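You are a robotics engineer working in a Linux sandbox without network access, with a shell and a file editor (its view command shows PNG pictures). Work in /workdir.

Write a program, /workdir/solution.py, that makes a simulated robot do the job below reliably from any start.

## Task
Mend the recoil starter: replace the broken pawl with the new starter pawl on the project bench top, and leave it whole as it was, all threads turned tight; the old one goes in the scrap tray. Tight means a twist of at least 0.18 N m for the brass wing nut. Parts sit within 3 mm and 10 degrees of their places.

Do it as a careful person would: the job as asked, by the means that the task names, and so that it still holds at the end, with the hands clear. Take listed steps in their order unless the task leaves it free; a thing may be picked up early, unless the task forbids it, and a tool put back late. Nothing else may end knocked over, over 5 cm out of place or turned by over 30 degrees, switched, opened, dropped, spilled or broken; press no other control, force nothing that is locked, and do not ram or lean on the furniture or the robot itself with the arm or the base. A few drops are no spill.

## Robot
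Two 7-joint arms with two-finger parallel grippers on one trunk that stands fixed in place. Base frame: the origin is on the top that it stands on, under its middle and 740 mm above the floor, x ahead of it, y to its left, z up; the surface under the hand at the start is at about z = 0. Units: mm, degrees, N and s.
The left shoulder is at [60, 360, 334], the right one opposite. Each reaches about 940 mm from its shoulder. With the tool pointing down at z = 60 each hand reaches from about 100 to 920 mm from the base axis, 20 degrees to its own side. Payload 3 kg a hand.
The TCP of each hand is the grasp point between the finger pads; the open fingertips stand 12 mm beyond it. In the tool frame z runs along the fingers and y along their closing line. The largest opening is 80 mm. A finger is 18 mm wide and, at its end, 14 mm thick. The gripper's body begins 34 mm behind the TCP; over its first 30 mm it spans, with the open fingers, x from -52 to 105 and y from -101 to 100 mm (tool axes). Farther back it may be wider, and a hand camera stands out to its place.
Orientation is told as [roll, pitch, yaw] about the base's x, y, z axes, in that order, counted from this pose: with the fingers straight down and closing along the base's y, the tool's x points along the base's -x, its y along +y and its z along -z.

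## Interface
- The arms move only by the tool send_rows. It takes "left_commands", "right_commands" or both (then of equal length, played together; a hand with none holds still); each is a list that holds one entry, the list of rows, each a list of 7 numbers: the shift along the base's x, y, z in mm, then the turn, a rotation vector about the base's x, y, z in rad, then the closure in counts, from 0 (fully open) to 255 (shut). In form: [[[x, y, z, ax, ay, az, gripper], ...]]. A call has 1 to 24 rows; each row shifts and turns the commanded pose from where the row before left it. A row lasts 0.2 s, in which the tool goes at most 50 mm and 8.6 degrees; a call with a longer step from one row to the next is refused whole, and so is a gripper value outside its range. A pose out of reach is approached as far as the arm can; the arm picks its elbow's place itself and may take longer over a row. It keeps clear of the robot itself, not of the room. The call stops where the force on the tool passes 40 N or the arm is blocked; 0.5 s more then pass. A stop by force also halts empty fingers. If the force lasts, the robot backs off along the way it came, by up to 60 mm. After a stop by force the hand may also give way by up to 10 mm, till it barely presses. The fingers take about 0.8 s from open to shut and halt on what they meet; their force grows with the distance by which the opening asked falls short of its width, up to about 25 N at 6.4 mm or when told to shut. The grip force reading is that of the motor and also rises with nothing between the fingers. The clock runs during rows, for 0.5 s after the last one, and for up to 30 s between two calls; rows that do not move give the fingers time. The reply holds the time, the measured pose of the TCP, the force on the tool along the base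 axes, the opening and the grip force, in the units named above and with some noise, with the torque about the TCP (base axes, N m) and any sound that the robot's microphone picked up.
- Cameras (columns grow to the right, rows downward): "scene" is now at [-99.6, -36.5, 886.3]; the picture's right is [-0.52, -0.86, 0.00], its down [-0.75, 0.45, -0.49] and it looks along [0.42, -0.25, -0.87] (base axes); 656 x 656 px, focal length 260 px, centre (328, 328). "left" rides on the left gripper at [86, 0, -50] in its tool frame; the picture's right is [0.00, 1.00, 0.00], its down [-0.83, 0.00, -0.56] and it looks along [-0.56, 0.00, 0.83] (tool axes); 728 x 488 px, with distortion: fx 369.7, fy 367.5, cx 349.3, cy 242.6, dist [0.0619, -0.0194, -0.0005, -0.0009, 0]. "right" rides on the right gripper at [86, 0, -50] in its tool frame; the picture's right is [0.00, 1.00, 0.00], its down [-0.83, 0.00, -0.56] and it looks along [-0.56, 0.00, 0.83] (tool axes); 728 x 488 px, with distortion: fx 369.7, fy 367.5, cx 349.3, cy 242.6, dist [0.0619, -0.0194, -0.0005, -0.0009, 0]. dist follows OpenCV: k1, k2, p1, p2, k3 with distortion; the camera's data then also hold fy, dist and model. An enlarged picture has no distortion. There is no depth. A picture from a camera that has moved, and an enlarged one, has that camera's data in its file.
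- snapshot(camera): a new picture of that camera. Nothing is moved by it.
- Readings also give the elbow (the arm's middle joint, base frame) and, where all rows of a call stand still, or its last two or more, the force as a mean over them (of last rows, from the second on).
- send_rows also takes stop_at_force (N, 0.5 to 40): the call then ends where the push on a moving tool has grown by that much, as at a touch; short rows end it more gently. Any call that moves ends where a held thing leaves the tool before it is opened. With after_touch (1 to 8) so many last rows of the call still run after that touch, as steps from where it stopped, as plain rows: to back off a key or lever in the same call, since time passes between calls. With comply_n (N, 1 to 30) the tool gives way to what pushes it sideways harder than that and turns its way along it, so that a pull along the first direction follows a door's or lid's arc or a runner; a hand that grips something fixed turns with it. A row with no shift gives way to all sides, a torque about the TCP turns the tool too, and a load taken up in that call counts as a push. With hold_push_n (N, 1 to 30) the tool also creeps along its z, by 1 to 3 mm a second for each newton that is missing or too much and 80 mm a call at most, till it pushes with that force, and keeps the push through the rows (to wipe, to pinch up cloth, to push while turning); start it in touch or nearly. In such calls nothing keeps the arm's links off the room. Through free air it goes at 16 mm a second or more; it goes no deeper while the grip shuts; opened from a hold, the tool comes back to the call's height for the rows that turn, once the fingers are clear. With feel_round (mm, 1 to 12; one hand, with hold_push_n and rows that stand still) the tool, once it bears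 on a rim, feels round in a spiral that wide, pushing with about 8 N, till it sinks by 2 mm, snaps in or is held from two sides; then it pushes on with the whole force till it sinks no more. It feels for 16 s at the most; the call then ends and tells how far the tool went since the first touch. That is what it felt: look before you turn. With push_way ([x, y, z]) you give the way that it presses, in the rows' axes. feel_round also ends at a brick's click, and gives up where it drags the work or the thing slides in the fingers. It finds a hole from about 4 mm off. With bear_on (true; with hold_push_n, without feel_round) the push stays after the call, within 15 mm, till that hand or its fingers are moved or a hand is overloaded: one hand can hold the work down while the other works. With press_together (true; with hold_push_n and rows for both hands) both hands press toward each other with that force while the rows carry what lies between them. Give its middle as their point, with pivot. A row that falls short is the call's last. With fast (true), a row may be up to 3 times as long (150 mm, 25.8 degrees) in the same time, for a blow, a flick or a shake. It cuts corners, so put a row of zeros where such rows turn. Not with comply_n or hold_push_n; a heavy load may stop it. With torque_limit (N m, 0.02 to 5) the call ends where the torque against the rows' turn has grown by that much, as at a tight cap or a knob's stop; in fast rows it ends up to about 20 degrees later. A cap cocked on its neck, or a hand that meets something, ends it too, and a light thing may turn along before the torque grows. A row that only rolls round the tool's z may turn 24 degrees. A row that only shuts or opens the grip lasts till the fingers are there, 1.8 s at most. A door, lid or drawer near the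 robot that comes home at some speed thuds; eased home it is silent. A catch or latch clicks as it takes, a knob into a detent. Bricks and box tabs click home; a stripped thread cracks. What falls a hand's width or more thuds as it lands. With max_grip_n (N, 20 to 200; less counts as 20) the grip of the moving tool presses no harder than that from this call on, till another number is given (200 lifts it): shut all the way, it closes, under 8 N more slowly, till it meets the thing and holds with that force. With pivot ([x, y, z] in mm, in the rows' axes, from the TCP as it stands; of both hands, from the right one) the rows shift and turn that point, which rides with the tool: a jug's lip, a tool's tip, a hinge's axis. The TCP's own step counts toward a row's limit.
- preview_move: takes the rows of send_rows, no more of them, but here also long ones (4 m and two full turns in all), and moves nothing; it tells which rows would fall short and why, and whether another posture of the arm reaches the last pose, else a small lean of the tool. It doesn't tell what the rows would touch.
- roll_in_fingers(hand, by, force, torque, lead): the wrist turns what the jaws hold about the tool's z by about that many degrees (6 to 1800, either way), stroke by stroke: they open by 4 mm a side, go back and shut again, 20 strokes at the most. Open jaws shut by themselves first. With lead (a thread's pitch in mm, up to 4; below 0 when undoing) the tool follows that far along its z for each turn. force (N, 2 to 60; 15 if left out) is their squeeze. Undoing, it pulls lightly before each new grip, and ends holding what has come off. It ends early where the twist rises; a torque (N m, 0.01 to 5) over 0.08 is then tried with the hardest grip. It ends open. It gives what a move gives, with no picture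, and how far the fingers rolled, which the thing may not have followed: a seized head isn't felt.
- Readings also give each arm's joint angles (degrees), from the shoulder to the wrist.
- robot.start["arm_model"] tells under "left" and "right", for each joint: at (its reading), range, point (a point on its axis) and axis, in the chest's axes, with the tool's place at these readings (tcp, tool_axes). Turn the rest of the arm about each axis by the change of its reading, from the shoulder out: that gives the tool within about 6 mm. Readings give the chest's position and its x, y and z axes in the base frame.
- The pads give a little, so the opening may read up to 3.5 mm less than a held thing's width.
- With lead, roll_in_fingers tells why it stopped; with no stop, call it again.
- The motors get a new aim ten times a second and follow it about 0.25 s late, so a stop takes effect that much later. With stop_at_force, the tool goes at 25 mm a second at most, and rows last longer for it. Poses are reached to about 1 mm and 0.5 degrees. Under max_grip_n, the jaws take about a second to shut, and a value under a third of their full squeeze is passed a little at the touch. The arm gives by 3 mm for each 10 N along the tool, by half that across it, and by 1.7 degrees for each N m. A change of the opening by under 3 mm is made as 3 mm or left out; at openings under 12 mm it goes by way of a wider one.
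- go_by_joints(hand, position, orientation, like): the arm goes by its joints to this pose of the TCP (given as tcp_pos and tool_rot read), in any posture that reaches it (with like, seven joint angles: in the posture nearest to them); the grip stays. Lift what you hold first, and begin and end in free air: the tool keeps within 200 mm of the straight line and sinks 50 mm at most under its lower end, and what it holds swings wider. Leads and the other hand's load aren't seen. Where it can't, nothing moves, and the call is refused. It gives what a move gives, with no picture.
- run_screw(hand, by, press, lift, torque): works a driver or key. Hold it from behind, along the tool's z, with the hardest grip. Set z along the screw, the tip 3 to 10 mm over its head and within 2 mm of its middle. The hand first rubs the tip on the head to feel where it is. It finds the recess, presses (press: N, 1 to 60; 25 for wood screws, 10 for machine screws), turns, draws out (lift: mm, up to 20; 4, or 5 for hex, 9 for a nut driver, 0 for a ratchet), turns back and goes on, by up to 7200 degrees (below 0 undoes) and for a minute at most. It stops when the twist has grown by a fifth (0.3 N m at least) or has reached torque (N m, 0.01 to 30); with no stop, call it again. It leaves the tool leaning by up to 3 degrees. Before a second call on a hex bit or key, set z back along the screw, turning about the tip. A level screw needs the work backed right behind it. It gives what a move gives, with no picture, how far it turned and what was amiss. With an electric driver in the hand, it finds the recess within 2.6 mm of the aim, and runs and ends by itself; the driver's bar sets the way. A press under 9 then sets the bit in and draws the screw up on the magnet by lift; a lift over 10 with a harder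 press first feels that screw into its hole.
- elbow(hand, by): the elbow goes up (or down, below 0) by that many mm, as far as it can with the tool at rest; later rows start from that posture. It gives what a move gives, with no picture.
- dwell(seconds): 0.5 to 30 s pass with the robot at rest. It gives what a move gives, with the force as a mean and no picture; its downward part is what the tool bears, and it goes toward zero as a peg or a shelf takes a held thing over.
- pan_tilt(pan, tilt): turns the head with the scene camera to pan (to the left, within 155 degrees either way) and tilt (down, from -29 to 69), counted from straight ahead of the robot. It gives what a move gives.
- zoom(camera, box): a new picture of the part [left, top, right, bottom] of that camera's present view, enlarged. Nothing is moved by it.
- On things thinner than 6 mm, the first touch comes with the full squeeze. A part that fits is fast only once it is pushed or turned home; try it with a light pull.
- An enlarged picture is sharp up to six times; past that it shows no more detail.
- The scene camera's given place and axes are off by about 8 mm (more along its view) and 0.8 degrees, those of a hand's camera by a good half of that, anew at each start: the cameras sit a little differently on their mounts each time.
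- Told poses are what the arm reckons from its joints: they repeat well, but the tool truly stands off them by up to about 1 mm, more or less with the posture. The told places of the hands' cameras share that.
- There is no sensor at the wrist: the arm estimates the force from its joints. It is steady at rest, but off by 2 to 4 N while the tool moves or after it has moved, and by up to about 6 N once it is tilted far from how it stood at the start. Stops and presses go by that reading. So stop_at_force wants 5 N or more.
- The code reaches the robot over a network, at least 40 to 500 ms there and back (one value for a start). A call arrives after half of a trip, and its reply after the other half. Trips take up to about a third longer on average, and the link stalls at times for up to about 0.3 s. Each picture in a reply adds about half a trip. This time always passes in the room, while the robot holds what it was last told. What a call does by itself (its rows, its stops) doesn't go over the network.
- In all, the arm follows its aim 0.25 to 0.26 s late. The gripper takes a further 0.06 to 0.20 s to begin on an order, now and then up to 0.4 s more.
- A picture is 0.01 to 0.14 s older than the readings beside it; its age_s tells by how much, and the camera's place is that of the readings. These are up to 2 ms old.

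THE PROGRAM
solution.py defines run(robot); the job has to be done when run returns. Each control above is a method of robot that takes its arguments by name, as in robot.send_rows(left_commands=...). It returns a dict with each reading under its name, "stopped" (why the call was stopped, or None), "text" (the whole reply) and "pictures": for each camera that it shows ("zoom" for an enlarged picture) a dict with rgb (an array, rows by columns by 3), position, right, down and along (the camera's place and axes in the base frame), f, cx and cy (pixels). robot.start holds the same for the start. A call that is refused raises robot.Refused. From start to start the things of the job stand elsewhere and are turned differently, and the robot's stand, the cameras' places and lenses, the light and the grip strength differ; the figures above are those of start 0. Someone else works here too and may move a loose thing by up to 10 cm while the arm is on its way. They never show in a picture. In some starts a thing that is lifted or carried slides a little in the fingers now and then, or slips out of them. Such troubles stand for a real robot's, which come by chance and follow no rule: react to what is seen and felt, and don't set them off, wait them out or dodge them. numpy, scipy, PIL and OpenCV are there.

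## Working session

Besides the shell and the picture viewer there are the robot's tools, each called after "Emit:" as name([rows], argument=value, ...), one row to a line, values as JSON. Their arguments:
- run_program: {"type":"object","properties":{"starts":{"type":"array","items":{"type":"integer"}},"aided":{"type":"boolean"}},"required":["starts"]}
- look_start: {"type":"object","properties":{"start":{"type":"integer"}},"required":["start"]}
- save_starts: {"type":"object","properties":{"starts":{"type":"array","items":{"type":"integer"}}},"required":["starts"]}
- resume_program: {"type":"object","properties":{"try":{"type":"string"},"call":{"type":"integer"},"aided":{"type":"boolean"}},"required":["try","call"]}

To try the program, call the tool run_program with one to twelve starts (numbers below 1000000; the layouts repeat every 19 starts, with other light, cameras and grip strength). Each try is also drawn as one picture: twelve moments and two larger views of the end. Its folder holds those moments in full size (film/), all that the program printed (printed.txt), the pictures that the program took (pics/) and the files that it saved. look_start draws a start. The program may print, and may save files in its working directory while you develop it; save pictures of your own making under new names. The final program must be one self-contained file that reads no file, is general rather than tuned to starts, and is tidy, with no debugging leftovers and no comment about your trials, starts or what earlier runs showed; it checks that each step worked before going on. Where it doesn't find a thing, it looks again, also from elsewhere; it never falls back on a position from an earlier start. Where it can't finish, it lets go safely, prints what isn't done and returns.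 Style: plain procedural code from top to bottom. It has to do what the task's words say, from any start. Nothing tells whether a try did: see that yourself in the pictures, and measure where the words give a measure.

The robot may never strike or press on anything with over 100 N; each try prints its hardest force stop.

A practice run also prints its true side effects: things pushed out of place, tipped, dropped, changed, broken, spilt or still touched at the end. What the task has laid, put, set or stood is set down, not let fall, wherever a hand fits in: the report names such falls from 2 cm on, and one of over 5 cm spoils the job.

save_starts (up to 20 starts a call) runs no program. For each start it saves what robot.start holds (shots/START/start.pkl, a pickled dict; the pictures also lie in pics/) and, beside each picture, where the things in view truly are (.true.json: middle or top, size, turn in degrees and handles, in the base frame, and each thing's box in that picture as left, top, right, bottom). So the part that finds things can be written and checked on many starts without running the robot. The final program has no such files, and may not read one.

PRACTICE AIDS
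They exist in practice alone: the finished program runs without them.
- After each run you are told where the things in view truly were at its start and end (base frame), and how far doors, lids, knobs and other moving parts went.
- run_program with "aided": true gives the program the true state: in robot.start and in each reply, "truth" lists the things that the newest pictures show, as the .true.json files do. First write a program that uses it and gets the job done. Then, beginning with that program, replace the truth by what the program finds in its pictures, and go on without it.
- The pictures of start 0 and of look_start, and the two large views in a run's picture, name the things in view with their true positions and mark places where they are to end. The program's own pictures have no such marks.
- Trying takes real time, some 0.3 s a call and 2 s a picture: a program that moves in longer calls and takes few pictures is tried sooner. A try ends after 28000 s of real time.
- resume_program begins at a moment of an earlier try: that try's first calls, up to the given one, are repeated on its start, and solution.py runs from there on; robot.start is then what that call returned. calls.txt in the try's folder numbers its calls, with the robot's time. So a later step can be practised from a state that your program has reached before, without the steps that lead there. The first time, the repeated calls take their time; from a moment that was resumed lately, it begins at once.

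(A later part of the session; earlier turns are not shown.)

View /tmp/m.png

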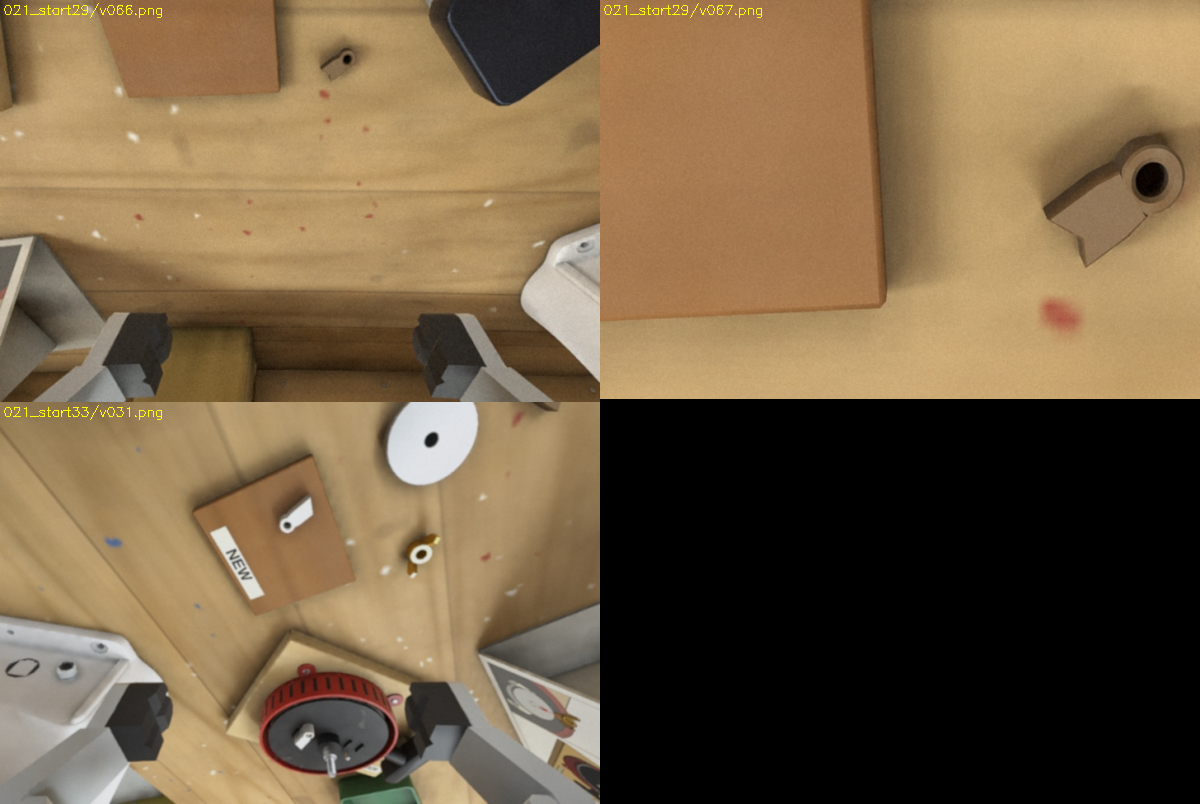

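Emit:
run_program(starts=[19,29,33,3,5,6,7,12], aided=true)

```text
start 19: the program ran to its end; ended at 263 s after 157 calls; force stops 0; side effects: none; picture: runs/024_start19/film.png
truly, at the start (base frame, mm): recoil starter middle [277.0, -308.0, 44.0], turned -21.0 degrees; guide plate middle [257.0, -300.0, 68.0], turned -21.0 degrees; starter pawl middle [169.0, -102.0, 18.0], turned -44.0 degrees; scrap tray inside top [485.0, -452.0, 4.0], turned -55.0 degrees; scrap tray middle [485.0, -452.0, 15.0], turned -55.0 degrees; leaflet middle [663.0, -190.0, 133.0], turned -57.0 degrees; parts board middle [165.0, -106.0, 6.0], turned -44.0 degrees
truly, at the end (base frame, mm): recoil starter middle [275.0, -308.0, 44.0], turned -20.0 degrees; starter pawl middle [226.0, -290.0, 55.0], turned 160.0 degrees; guide plate middle [255.0, -300.0, 68.0], turned -20.0 degrees; starter pawl middle [169.0, -102.0, 18.0], turned -44.0 degrees; brass wing nut middle [254.0, -300.0, 86.0], turned -87.0 degrees; broken pawl middle [282.0, -315.0, 55.0], turned -20.0 degrees; scrap tray inside top [485.0, -452.0, 4.0], turned -55.0 degrees; parts board middle [165.0, -106.0, 6.0], turned -44.0 degrees; scrap tray middle [485.0, -452.0, 15.0], turned -55.0 degrees; leaflet middle [663.0, -190.0, 133.0], turned -57.0 degrees
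Stopped, as the wing nut won't come off. Not done: open the starter, swap the pawl, close the starter, scrap the broken pawl.

start 29: the program ran to its end; ended at 739 s after 404 calls; force stops 0; side effects: none; picture: runs/024_start29/film.png
truly, at the start (base frame, mm): recoil starter middle [279.0, -302.0, 44.0], turned -64.0 degrees; guide plate middle [269.0, -282.0, 68.0], turned -64.0 degrees; starter pawl middle [165.0, -101.0, 18.0], turned -42.0 degrees; brass wing nut middle [269.0, -282.0, 83.0], turned -64.0 degrees; scrap tray inside top [501.0, -435.0, 4.0], turned -33.0 degrees; scrap tray middle [501.0, -435.0, 15.0], turned -33.0 degrees; leaflet middle [652.0, -148.0, 133.0], turned -37.0 degrees; parts board middle [161.0, -105.0, 6.0], turned -42.0 degrees
truly, at the end (base frame, mm): recoil starter middle [278.0, -302.0, 44.0], turned -64.0 degrees; starter pawl middle [255.0, -254.0, 55.0], turned 116.0 degrees; guide plate middle [268.0, -283.0, 68.0], turned -68.0 degrees; brass wing nut middle [268.0, -282.0, 83.0], turned -55.0 degrees; broken pawl middle [500.0, -435.0, 10.0], turned 179.0 degrees; scrap tray inside top [501.0, -435.0, 4.0], turned -33.0 degrees; scrap tray middle [501.0, -435.0, 15.0], turned -33.0 degrees; leaflet middle [652.0, -148.0, 133.0], turned -37.0 degrees
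The wing nut is tight, at about 0.49 N m.
Done: the new pawl is in, the starter is closed and the broken pawl lies in the scrap tray.

start 33: the program ran to its end; ended at 707 s after 383 calls; force stops 0; side effects: none; picture: runs/024_start33/film.png
truly, at the start (base frame, mm): recoil starter middle [328.0, -277.0, 44.0], turned -2.0 degrees; starter pawl middle [275.0, -275.0, 55.0], turned 178.0 degrees; guide plate middle [306.0, -276.0, 68.0], turned -2.0 degrees; starter pawl middle [174.0, -99.0, 18.0], turned -42.0 degrees; brass wing nut middle [306.0, -276.0, 83.0], turned -2.0 degrees; broken pawl middle [337.0, -281.0, 55.0], turned -2.0 degrees; scrap tray inside top [500.0, -437.0, 4.0], turned -41.0 degrees; leaflet middle [641.0, -154.0, 133.0], turned -31.0 degrees; scrap tray middle [500.0, -437.0, 15.0], turned -41.0 degrees
truly, at the end (base frame, mm): recoil starter middle [327.0, -276.0, 44.0], turned -3.0 degrees; starter pawl middle [274.0, -274.0, 55.0], turned 178.0 degrees; guide plate middle [304.0, -275.0, 68.0], turned -6.0 degrees; brass wing nut middle [305.0, -275.0, 83.0], turned 5.0 degrees; broken pawl middle [498.0, -437.0, 10.0], turned 177.0 degrees; scrap tray inside top [500.0, -437.0, 4.0], turned -41.0 degrees; scrap tray middle [500.0, -437.0, 15.0], turned -41.0 degrees; leaflet middle [641.0, -154.0, 133.0], turned -31.0 degrees
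The wing nut is tight, at about 0.36 N m.
Done: the new pawl is in, the starter is closed and the broken pawl lies in the scrap tray.

start 3: the program ran to its end; ended at 813 s after 422 calls; force stops 0; side effects: none; picture: runs/024_start3/film.png
truly, at the start (base frame, mm): recoil starter middle [295.0, -317.0, 44.0], turned -68.0 degrees; starter pawl middle [275.0, -268.0, 55.0], turned 112.0 degrees; guide plate middle [287.0, -297.0, 68.0], turned -68.0 degrees; starter pawl middle [146.0, -118.0, 18.0], turned -43.0 degrees; brass wing nut middle [287.0, -297.0, 83.0], turned -68.0 degrees; scrap tray inside top [516.0, -455.0, 4.0], turned -41.0 degrees; leaflet middle [694.0, -171.0, 133.0], turned -40.0 degrees; scrap tray middle [516.0, -455.0, 15.0], turned -41.0 degrees
truly, at the end (base frame, mm): recoil starter middle [294.0, -317.0, 44.0], turned -68.0 degrees; starter pawl middle [275.0, -268.0, 55.0], turned 112.0 degrees; guide plate middle [286.0, -296.0, 68.0], turned -65.0 degrees; brass wing nut middle [286.0, -296.0, 83.0], turned -61.0 degrees; broken pawl middle [516.0, -455.0, 10.0], turned 173.0 degrees; scrap tray inside top [516.0, -455.0, 4.0], turned -41.0 degrees; scrap tray middle [516.0, -455.0, 15.0], turned -41.0 degrees; leaflet middle [694.0, -171.0, 133.0], turned -40.0 degrees
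The wing nut is tight, at about 0.52 N m.
Done: the new pawl is in, the starter is closed and the broken pawl lies in the scrap tray.

start 5: the program ran to its end; ended at 634 s after 368 calls; force stops 0; side effects: none; picture: runs/024_start5/film.png
truly, at the start (base frame, mm): recoil starter middle [347.0, -327.0, 44.0], turned -72.0 degrees; starter pawl middle [331.0, -276.0, 55.0], turned 108.0 degrees; guide plate middle [340.0, -306.0, 68.0], turned -72.0 degrees; starter pawl middle [205.0, -129.0, 18.0], turned -45.0 degrees; brass wing nut middle [340.0, -306.0, 83.0], turned -72.0 degrees; broken pawl middle [346.0, -337.0, 55.0], turned -72.0 degrees; scrap tray inside top [547.0, -489.0, 4.0], turned -14.0 degrees; leaflet middle [720.0, -208.0, 133.0], turned -43.0 degrees; scrap tray middle [547.0, -489.0, 15.0], turned -14.0 degrees
truly, at the end (base frame, mm): recoil starter middle [346.0, -327.0, 44.0], turned -72.0 degrees; starter pawl middle [330.0, -277.0, 55.0], turned 107.0 degrees; guide plate middle [339.0, -307.0, 68.0], turned -71.0 degrees; brass wing nut middle [339.0, -307.0, 83.0], turned -62.0 degrees; broken pawl middle [547.0, -489.0, 10.0], turned 177.0 degrees; scrap tray inside top [547.0, -489.0, 4.0], turned -14.0 degrees; scrap tray middle [547.0, -489.0, 15.0], turned -14.0 degrees; leaflet middle [720.0, -208.0, 133.0], turned -43.0 degrees
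The wing nut is tight, at about 0.31 N m.
Done: the new pawl is in, the starter is closed and the broken pawl lies in the scrap tray.

start 6: the program ran to its end; ended at 742 s after 376 calls; force stops 0; side effects: none; picture: runs/024_start6/film.png
truly, at the start (base frame, mm): recoil starter middle [386.0, -236.0, 44.0], turned -47.0 degrees; starter pawl middle [350.0, -197.0, 55.0], turned 133.0 degrees; guide plate middle [371.0, -220.0, 68.0], turned -47.0 degrees; starter pawl middle [183.0, -133.0, 18.0], turned -51.0 degrees; brass wing nut middle [371.0, -220.0, 83.0], turned -47.0 degrees; broken pawl middle [390.0, -245.0, 55.0], turned -47.0 degrees; scrap tray inside top [493.0, -468.0, 4.0], turned -60.0 degrees; leaflet middle [613.0, -133.0, 133.0], turned -50.0 degrees; scrap tray middle [493.0, -468.0, 15.0], turned -60.0 degrees
truly, at the end (base frame, mm): recoil starter middle [386.0, -236.0, 44.0], turned -47.0 degrees; starter pawl middle [350.0, -197.0, 55.0], turned 133.0 degrees; guide plate middle [371.0, -220.0, 68.0], turned -42.0 degrees; brass wing nut middle [371.0, -220.0, 83.0], turned 136.0 degrees; broken pawl middle [493.0, -468.0, 10.0], turned 174.0 degrees; scrap tray inside top [493.0, -468.0, 4.0], turned -60.0 degrees; scrap tray middle [493.0, -468.0, 15.0], turned -60.0 degrees; leaflet middle [613.0, -133.0, 133.0], turned -50.0 degrees
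The wing nut is tight, at about 0.58 N m.
Done: the new pawl is in, the starter is closed and the broken pawl lies in the scrap tray.

start 7: the program ran to its end; ended at 827 s after 374 calls; force stops 0; side effects: none; picture: runs/024_start7/film.png
truly, at the start (base frame, mm): recoil starter middle [380.0, -254.0, 44.0], turned -44.0 degrees; starter pawl middle [342.0, -217.0, 55.0], turned 136.0 degrees; guide plate middle [364.0, -239.0, 68.0], turned -44.0 degrees; starter pawl middle [182.0, -112.0, 18.0], turned -43.0 degrees; brass wing nut middle [364.0, -239.0, 83.0], turned -44.0 degrees; broken pawl middle [383.0, -263.0, 55.0], turned -44.0 degrees; scrap tray inside top [511.0, -451.0, 4.0], turned -20.0 degrees; parts board middle [178.0, -116.0, 6.0], turned -43.0 degrees; scrap tray middle [511.0, -451.0, 15.0], turned -20.0 degrees; leaflet middle [705.0, -197.0, 133.0], turned -46.0 degrees
truly, at the end (base frame, mm): recoil starter middle [379.0, -254.0, 44.0], turned -45.0 degrees; starter pawl middle [342.0, -216.0, 55.0], turned 135.0 degrees; guide plate middle [364.0, -239.0, 68.0], turned -51.0 degrees; brass wing nut middle [364.0, -238.0, 83.0], turned 142.0 degrees; broken pawl middle [512.0, -452.0, 10.0], turned 178.0 degrees; scrap tray inside top [511.0, -451.0, 4.0], turned -20.0 degrees; scrap tray middle [511.0, -451.0, 15.0], turned -20.0 degrees; leaflet middle [705.0, -197.0, 133.0], turned -46.0 degrees
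The wing nut is tight, at about 0.47 N m.
Done: the new pawl is in, the starter is closed and the broken pawl lies in the scrap tray.

start 12: the program ran to its end; ended at 725 s after 376 calls; force stops 0; side effects: none; picture: runs/024_start12/film.png
truly, at the start (base frame, mm): recoil starter middle [367.0, -232.0, 44.0], turned -48.0 degrees; starter pawl middle [332.0, -192.0, 55.0], turned 132.0 degrees; guide plate middle [353.0, -215.0, 68.0], turned -48.0 degrees; starter pawl middle [141.0, -123.0, 18.0], turned -61.0 degrees; brass wing nut middle [353.0, -215.0, 83.0], turned -48.0 degrees; broken pawl middle [370.0, -241.0, 55.0], turned -48.0 degrees; scrap tray inside top [496.0, -465.0, 4.0], turned -28.0 degrees; scrap tray middle [496.0, -465.0, 15.0], turned -28.0 degrees; leaflet middle [654.0, -137.0, 133.0], turned -38.0 degrees; parts board middle [136.0, -126.0, 6.0], turned -61.0 degrees
truly, at the end (base frame, mm): recoil starter middle [367.0, -231.0, 44.0], turned -49.0 degrees; starter pawl middle [332.0, -192.0, 55.0], turned 131.0 degrees; guide plate middle [353.0, -214.0, 68.0], turned -49.0 degrees; brass wing nut middle [353.0, -215.0, 83.0], turned 136.0 degrees; broken pawl middle [453.0, -487.0, 9.0], turned 3.0 degrees; scrap tray inside top [496.0, -465.0, 4.0], turned -28.0 degrees; scrap tray middle [496.0, -465.0, 15.0], turned -28.0 degrees; leaflet middle [654.0, -137.0, 133.0], turned -38.0 degrees
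The wing nut is tight, at about 0.46 N m.
Done: the new pawl is in, the starter is closed and the broken pawl lies in the scrap tray.
```

```bash
cd /workdir && ls && wc -l src/*.py && cat src/70_nut.py
```

```text
__pycache__
dev
pics
runs
shots
solution.py
src
start0
    5 src/00_head.py
  132 src/10_geom.py
   57 src/20_parts.py
  125 src/30_vision.py
   84 src/32_search.py
   52 src/35_camera.py
  150 src/40_motion.py
  236 src/50_find.py
  288 src/60_handle.py
  109 src/70_nut.py
  121 src/80_job.py
 1359 total
# ---------------------------------------------------------------- turning the wing nut

TIGHT = 0.42


def see_nut(job):
    """Note the starter's place, and the height and turn of the nut on its stud."""
    for _ in range(3):
        view = see_starter(job)
        if view:
            view = behind(view, starter_shape(job, "wing nut"), job["starter"])
            guess = job["starter"] @ job["on"]["wing nut"]
            trials = [pose_at(*guess[:3, 3], yaw_of(pose)) for _, pose in candidates(view, NUT, guess, 1, 90)]
            score, pose = max((refine([view], NUT, pose, (0.15, 0.15, 2, 10)) for pose in [guess] + trials),
                              key=lambda match: match[0])
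            if score > 0.4:
                pose = np.linalg.inv(job["starter"]) @ pose
                job["on"]["wing nut"] = pose_at(0, 0, pose[2, 3], yaw_of(pose))
                return pose[2, 3]
        travel(job, "left", pose_at(*job["starter"][:2, 3], 125, hand_yaw(job, "left") / 2))
    raise Unfinished("the wing nut can't be seen on its stud")


def grip_nut(job, way):
    """Swing the open fingers round the nut to the start of a stroke and shut them on its hub.
    Returns the degrees that the stroke can go: anticlockwise for way 1, clockwise for -1.
    A tight hub turns in the pads till the wings bear on them, so no stroke is short."""
    first, last = STROKE[::way]
    for _ in range(4):
        nut = job["starter"] @ job["on"]["wing nut"]
        yaw = np.clip(nearest_angle(yaw_of(nut), first + 50 * way, 180), STROKE[0] - 12, STROKE[1] + 12)
        goal = pose_at(*(nut @ PARTS["wing nut"]["grasp"])[:3, 3], yaw)
        if np.linalg.norm((hand_pose(job, "left") - goal)[:3, 3]) > 4:
            move(job, "left", raised(goal, 25))
            move(job, "left", goal, step=3, stop_at_force=8)
        else:
            move(job, "left", goal)
        if (np.linalg.norm((hand_pose(job, "left") - goal)[:3, 3]) < 2.5
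                and abs(grip(job, "left", 0) - PARTS["wing nut"]["across"]) < 2):
            job["held"]["left"] = "wing nut", np.linalg.inv(hand_pose(job, "left")) @ nut
            return way * max(50, way * (last - yaw))
        grip(job, "left", PARTS["wing nut"]["opening"])
        travel(job, "left", raised(goal, 35))
        see_nut(job)
    raise Unfinished("the wing nut can't be gripped")


def turn_nut(job, degrees, **options):
    """Turn the gripped nut, the hand following its thread."""
    count = int(abs(degrees) / 20) + 1
    row = np.array([0, 0, PITCH * degrees / 360, 0, 0, np.radians(degrees)]) / count
    return send(job, "left", [row] * count, **options)


def release_nut(job):
    """Open the fingers and see where the nut has got to; returns its height."""
    nut = np.linalg.inv(job["starter"]) @ hand_pose(job, "left") @ job["held"]["left"][1]
    job["on"]["wing nut"] = pose_at(0, 0, np.clip(nut[2, 3], NUT_Z, THREAD_Z), yaw_of(nut))
    job["held"]["left"] = None
    send(job, "left", [STILL] * 3, PARTS["wing nut"]["opening"])
    return see_nut(job)


def approach_nut(job):
    grip(job, "left", PARTS["wing nut"]["opening"])
    hover_over(job, lambda starter: pose_at(*starter[:2, 3], 135, np.clip(hand_yaw(job, "left"), *STROKE)))
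    set_elbow(job, "left")
    return see_nut(job)


def unscrew_nut(job):
    height = approach_nut(job)
    for _ in range(24):
        stroke = grip_nut(job, 1)
        turn_nut(job, stroke)
        if height + PITCH * stroke / 360 > THREAD_Z - 0.3 and lift_off(job, "left"):
            set_aside(job)
            return
        height = release_nut(job)
    raise Unfinished("the wing nut won't come off")


def wind_till_tight(job, stroke):
    """Turn in small steps till the twist has risen well over the reading of a nut that turns freely."""
    twists = job["twists"]
    for _ in range(round(-stroke / 6)):
        turn_nut(job, -6)
        twists.append(job["now"]["left_torque"][2])
        if len(twists) > 1 and np.mean(twists[-2:]) - np.clip(np.percentile(twists, 30), -0.2, 0.2) > TIGHT:
            return True
    return False


def screw_nut_down(job):
    height = approach_nut(job)
    for _ in range(24):
        stroke = grip_nut(job, -1)
        if height > NUT_Z + 1.4:
            turn_nut(job, stroke, torque_limit=0.8)
            height = release_nut(job)
            continue
        tight = wind_till_tight(job, stroke)
        twist = np.mean(job["twists"][-2:])
        height = release_nut(job)
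        twist -= job["now"]["left_torque"][2]
        if tight and twist > 0.3 and height < NUT_Z + 0.8:
            print(f"The wing nut is tight, at about {twist:.2f} N m.")
            return
    raise Unfinished("the wing nut isn't tight")
```

```bash
cd /workdir && cat dev/lg.sh && dev/lg.sh 024_start19 unscrew_nut 120 220
```

```text
#!/bin/bash
# lg.sh run from-pattern [lines] : compact log
awk "/$2/{f=1} f" /workdir/runs/$1/log.txt | sed -E 's/^ +//; s/ Tz [-0-9.]+//; s/ q3 [-0-9.]+ el \[[^]]*\]//; s/ t [0-9.]+ \[/ [/; s/\.0([],|) ])/\1/g; s/, / /g' | grep -v -E "^look|^< locate v[0-9]+ (RIM|HOUSING)|^refine \[v[0-9]+\] shape|^> see_starter|^> see_held|^> see_part|^> held_prop" | cut -c1-${4:-170} | head -${3:-60}
> unscrew_nut 
send#22 l 1 [221.4 -81.2 191.5] [-0.1 -0.1 -65] F [0.8 -1.4 -0.5] w 48 
send#23 l 11 [257.2 -299.5 134.1] [0 0.2 -65] F [0.1 0.5 0.4] w 48 
< see_starter  = v9 (257.2 -300 0|-20.5 t0)
> set_elbow left
> go_by_joints left [257.20 -299.50 134.10] [0.00 0.20 -65.00] [74.90 38.00 -0.30 93.70 0.16 49.00]
< go_by_joints  = True 
> see_nut 
< see_starter  = v10 (256.8 -300.2 0.1|-20.5 t0)
refine [v10] NUT (256.8 -300.2 74.1|-20.5 t0) -> 0.72 (256.8 -300.1 74.1|-20.3 t0)
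refine [v10] NUT (256.8 -300.2 74.1|-20.5 t0) -> 0.72 (256.8 -300.1 74.1|-20.3 t0)
< see_nut  = 73.95 (0 0 74|0.2 t0)
> grip_nut 1
send#27 l 18 [257.5 -299.2 113.4] [0.2 0.2 159.8] F [1 -0.8 -1.3] w 48 
send#28 l 9 [256.7 -300.2 89.5] [0 -0.1 159.5] F [-0.3 0.9 -0.1] w 48 
send#29 l 1 [256.7 -299.9 89.6] [0 -0.1 159.5] F [0 2.5 -0.3] w 17.2 
< grip_nut  = 180.28 
send#30 l 10 [257.3 -300.1 90.3] [-0.1 -0.3 -19.8] F [3.8 -3.9 0.5] w 17.2 
TRUTH brass wing nut [257 -300 83] 160 0
> release_nut 
send#31 l 3 [256 -300.2 90.4] [-0.1 -0.4 -20.2] F [2 -1.3 0] w 48.1 
> see_nut 
< see_starter  = v11 (257.1 -300 0|-20.4 t0)
refine [v11] NUT (257.1 -300 74.7|160.4 t0) -> 0.72 (257.1 -300.1 74.4|160.9 t0)
refine [v11] NUT (257.1 -300 74.7|160.4 t0) -> 0.72 (257.1 -300.1 74.4|160.9 t0)
< see_nut  = 74.41 (0 0 74.4|-178.7 t0)
< release_nut  = 74.41 
> grip_nut 1
send#33 l 24 [256.8 -300.3 90.8] [0 0.3 160.7] F [0.9 -0.4 0] w 48.1 
send#34 l 1 [256.8 -300 90.8] [0 0.3 160.8] F [0.8 1 0.7] w 16.9 
< grip_nut  = 179.10 
send#35 l 9 [257.4 -300.3 91.5] [-0.2 0.1 -19.6] F [4.4 -2 -0.8] w 16.8 
TRUTH brass wing nut [257 -300 84] -21 0
> release_nut 
send#36 l 3 [256.1 -300 91.4] [-0.2 0.1 -20.1] F [2 -2 0.5] w 47.8 
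> see_nut 
< see_starter  = v12 (257 -299.8 -0.1|-20.4 t0)
refine [v12] NUT (257 -299.8 75|-19.5 t0) -> 0.67 (257 -299.9 75|-21.5 t0)
refine [v12] NUT (257 -299.8 75|-19.5 t0) -> 0.67 (257 -299.9 75|-21.5 t0)
< see_nut  = 75.10 (0 0 75.1|-1.1 t0)
< release_nut  = 75.10 
> grip_nut 1
send#38 l 24 [256.2 -300.2 91.3] [0.1 0.3 158.6] F [0.4 1.4 0.1] w 47.8 
send#39 l 1 [256.4 -299.8 91.3] [0.1 0.2 158.6] F [0.3 2.6 1] w 16.9 
< grip_nut  = 181.49 
send#40 l 10 [257.3 -300.1 92.4] [0.1 0.1 -19.5] F [3.5 2 1.4] w 16.8 !! the left forearm leant on something up to 15 N
TRUTH brass wing nut [257 -300 85] 161 0
> release_nut 
send#41 l 3 [256.6 -300.4 92.8] [0.1 0.1 -20] F [0.7 -0.9 -0.5] w 47.8 
> see_nut 
< see_starter  = v13 (256.6 -300.1 0.1|-20.6 t0)
refine [v13] NUT (256.6 -300.1 76.3|160.2 t0) -> 0.72 (256.5 -300.2 75.8|160.8 t0)
refine [v13] NUT (256.6 -300.1 76.3|160.2 t0) -> 0.72 (256.5 -300.2 75.8|160.8 t0)
< see_nut  = 75.75 (0 0 75.7|-178.6 t0)
< release_nut  = 75.75 
> grip_nut 1
send#43 l 24 [256.3 -300.7 91.8] [0.2 0.2 160.6] F [0.4 -0.8 -1.9] w 47.8 !! the left forearm leant on something up to 18 N
send#44 l 1 [255.5 -300.4 90] [0.1 0.3 160.4] F [3.4 0.1 -1] w 17.2 !! the left forearm leant on something up to 41 N / stopped in row 1 (left hand): the arm was blocked (forearm on something outside); the commanded pose
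< grip_nut  = 179.16 
send#45 l 9 [256.4 -301.2 90.3] [0.2 0 -84.9] F [2.1 -5.7 -1.4] w 17.2 !! left hand out of reach approached as far as the arm can: row 6 (row 6: the arm would meet the robot's body; short by 0 mm and 5 degrees) / the lef
TRUTH brass wing nut [256 -301 85] -84 0
> release_nut 
send#46 l 3 [256.4 -301.2 90.3] [0.1 0 -84.7] F [-0.8 0.3 -0.6] w 48.1 
> see_nut 
< see_starter  = v14 (256.3 -300.2 -0.1|-20.3 t0)
refine [v14] NUT (256.3 -300.2 75.9|-84.2 t0) -> 0.67 (256.3 -300.2 75.9|-84.4 t0)
refine [v14] NUT (256.3 -300.2 75.9|-84.2 t0) -> 0.67 (256.3 -300.2 75.9|-84.4 t0)
< see_nut  = 76.04 (0 0 76|-64.1 t0)
< release_nut  = 76.04 
> grip_nut 1
send#48 l 2 [255.1 -299.5 91.6] [-0.2 0.4 -85.2] F [1.9 1 0.5] w 48.1 
send#49 l 1 [256 -299.1 91.8] [-0.1 0.4 -85.1] F [3.6 0.3 -0.3] w 17.2 
< grip_nut  = 64.41 
send#50 l 4 [256 -299.1 91.8] [0 0.5 -84.7] F [3.5 3.7 -0.1] w 17.2 !! left hand out of reach approached as far as the arm can: row 1 (row 1: the arm would meet the robot's body; short by 0 mm and 15 degrees)
> release_nut 
send#51 l 3 [255.4 -299.1 91.8] [0 0.5 -84.2] F [0.6 0.6 -0.1] w 48.1 
> see_nut 
< see_starter  = v15 (256.2 -300.1 -0.1|-20.3 t0)
refine [v15] NUT (256.2 -300.1 76|-84 t0) -> 0.65 (256.2 -300.1 76.2|-83.6 t0)
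refine [v15] NUT (256.2 -300.1 76|-84 t0) -> 0.65 (256.2 -300.1 76.2|-83.6 t0)
< see_nut  = 76.23 (0 0 76.2|-63.3 t0)
< release_nut  = 76.23 
> grip_nut 1
send#53 l 2 [256 -299.9 91.8] [-0.1 -0.2 -83.7] F [0 0 0.4] w 48.1 
send#54 l 1 [256 -299.9 91.8] [-0.1 -0.2 -83.7] F [-0.2 0 0.5] w 17.2 
< grip_nut  = 63.62 
send#55 l 4 [255.5 -300.3 92.1] [0 -0.2 -20.1] F [1.6 -1.7 1.3] w 17.2 
TRUTH brass wing nut [256 -301 85] -20 0
> release_nut 
send#56 l 3 [256.3 -299.7 92] [0 -0.2 -20.1] F [-0.6 -1.2 1.9] w 48.1 
> see_nut 
< see_starter  = v16 (256 -300.4 -0|-20.3 t0)
refine [v16] NUT (256 -300.4 76.5|-20 t0) -> 0.74 (256 -300.5 76.4|-18.5 t0)
refine [v16] NUT (256 -300.4 76.5|-20 t0) -> 0.74 (256 -300.5 76.4|-18.5 t0)
< see_nut  = 76.39 (0 0 76.4|1.8 t0)
< release_nut  = 76.39 
> grip_nut 1
send#58 l 24 [255.8 -300.1 92.6] [0.2 0.2 -142.9] F [1 0.1 -0.8] w 48.1 !! the left forearm leant on something up to 38 N / stopped in row 18 (left hand): the arm was blocked (forearm on something outside); the commanded
send#59 l 1 [256.1 -300.1 92.9] [0.2 0.2 -142.9] F [0.7 0.4 0.4] w 16.9 
TRUTH brass wing nut [256 -300 85] 2 0
< grip_nut  = 178.49 
send#60 l 9 [255.9 -299.9 93.1] [0 0.2 -85.2] F [0.9 -0.4 0.1] w 16.9 !! left hand out of reach approached as far as the arm can: row 4 (row 4: the arm would meet the robot's body; short by 0 mm and 20 degrees)
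TRUTH brass wing nut [256 -300 86] 60 0
> release_nut 
send#61 l 3 [255.9 -299.9 93] [0 0.2 -85.3] F [1.8 1.7 -0.6] w 47.9 
> see_nut 
< see_starter  = v17 (256 -300 0|-20.3 t0)
refine [v17] NUT (256 -300 76.6|39.1 t0) -> 0.36 (256 -300 76.6|44.9 t0)
refine [v17] NUT (256 -300 76.6|63.1 t0) -> 0.67 (255.9 -300 76.6|59.7 t0)
< see_nut  = 76.58 (0 0 76.6|80 t0)
< release_nut  = 76.58 
> grip_nut 1
send#63 l 6 [255.3 -299.5 91.8] [0.5 0 -120.5] F [1.2 -0.3 0.3] w 47.9 
send#64 l 1 [255.5 -299.7 91.9] [0.5 0 -120.5] F [1.6 -0.7 0.4] w 17.2 
< grip_nut  = 100.30 
send#65 l 6 [255.4 -299.7 92] [0.2 0 -84.6] F [-0.5 0.6 0] w 17.2 !! left hand out of reach approached as far as the arm can: row 3 (row 3: the arm would meet the robot's body; short by 0 mm and 15 degrees)
TRUTH brass wing nut [255 -300 86] 96 0
> release_nut 
send#66 l 3 [255.4 -299.7 92] [0.2 0 -84.7] F [-0.9 0.4 -0.4] w 48.1 
> see_nut 
```

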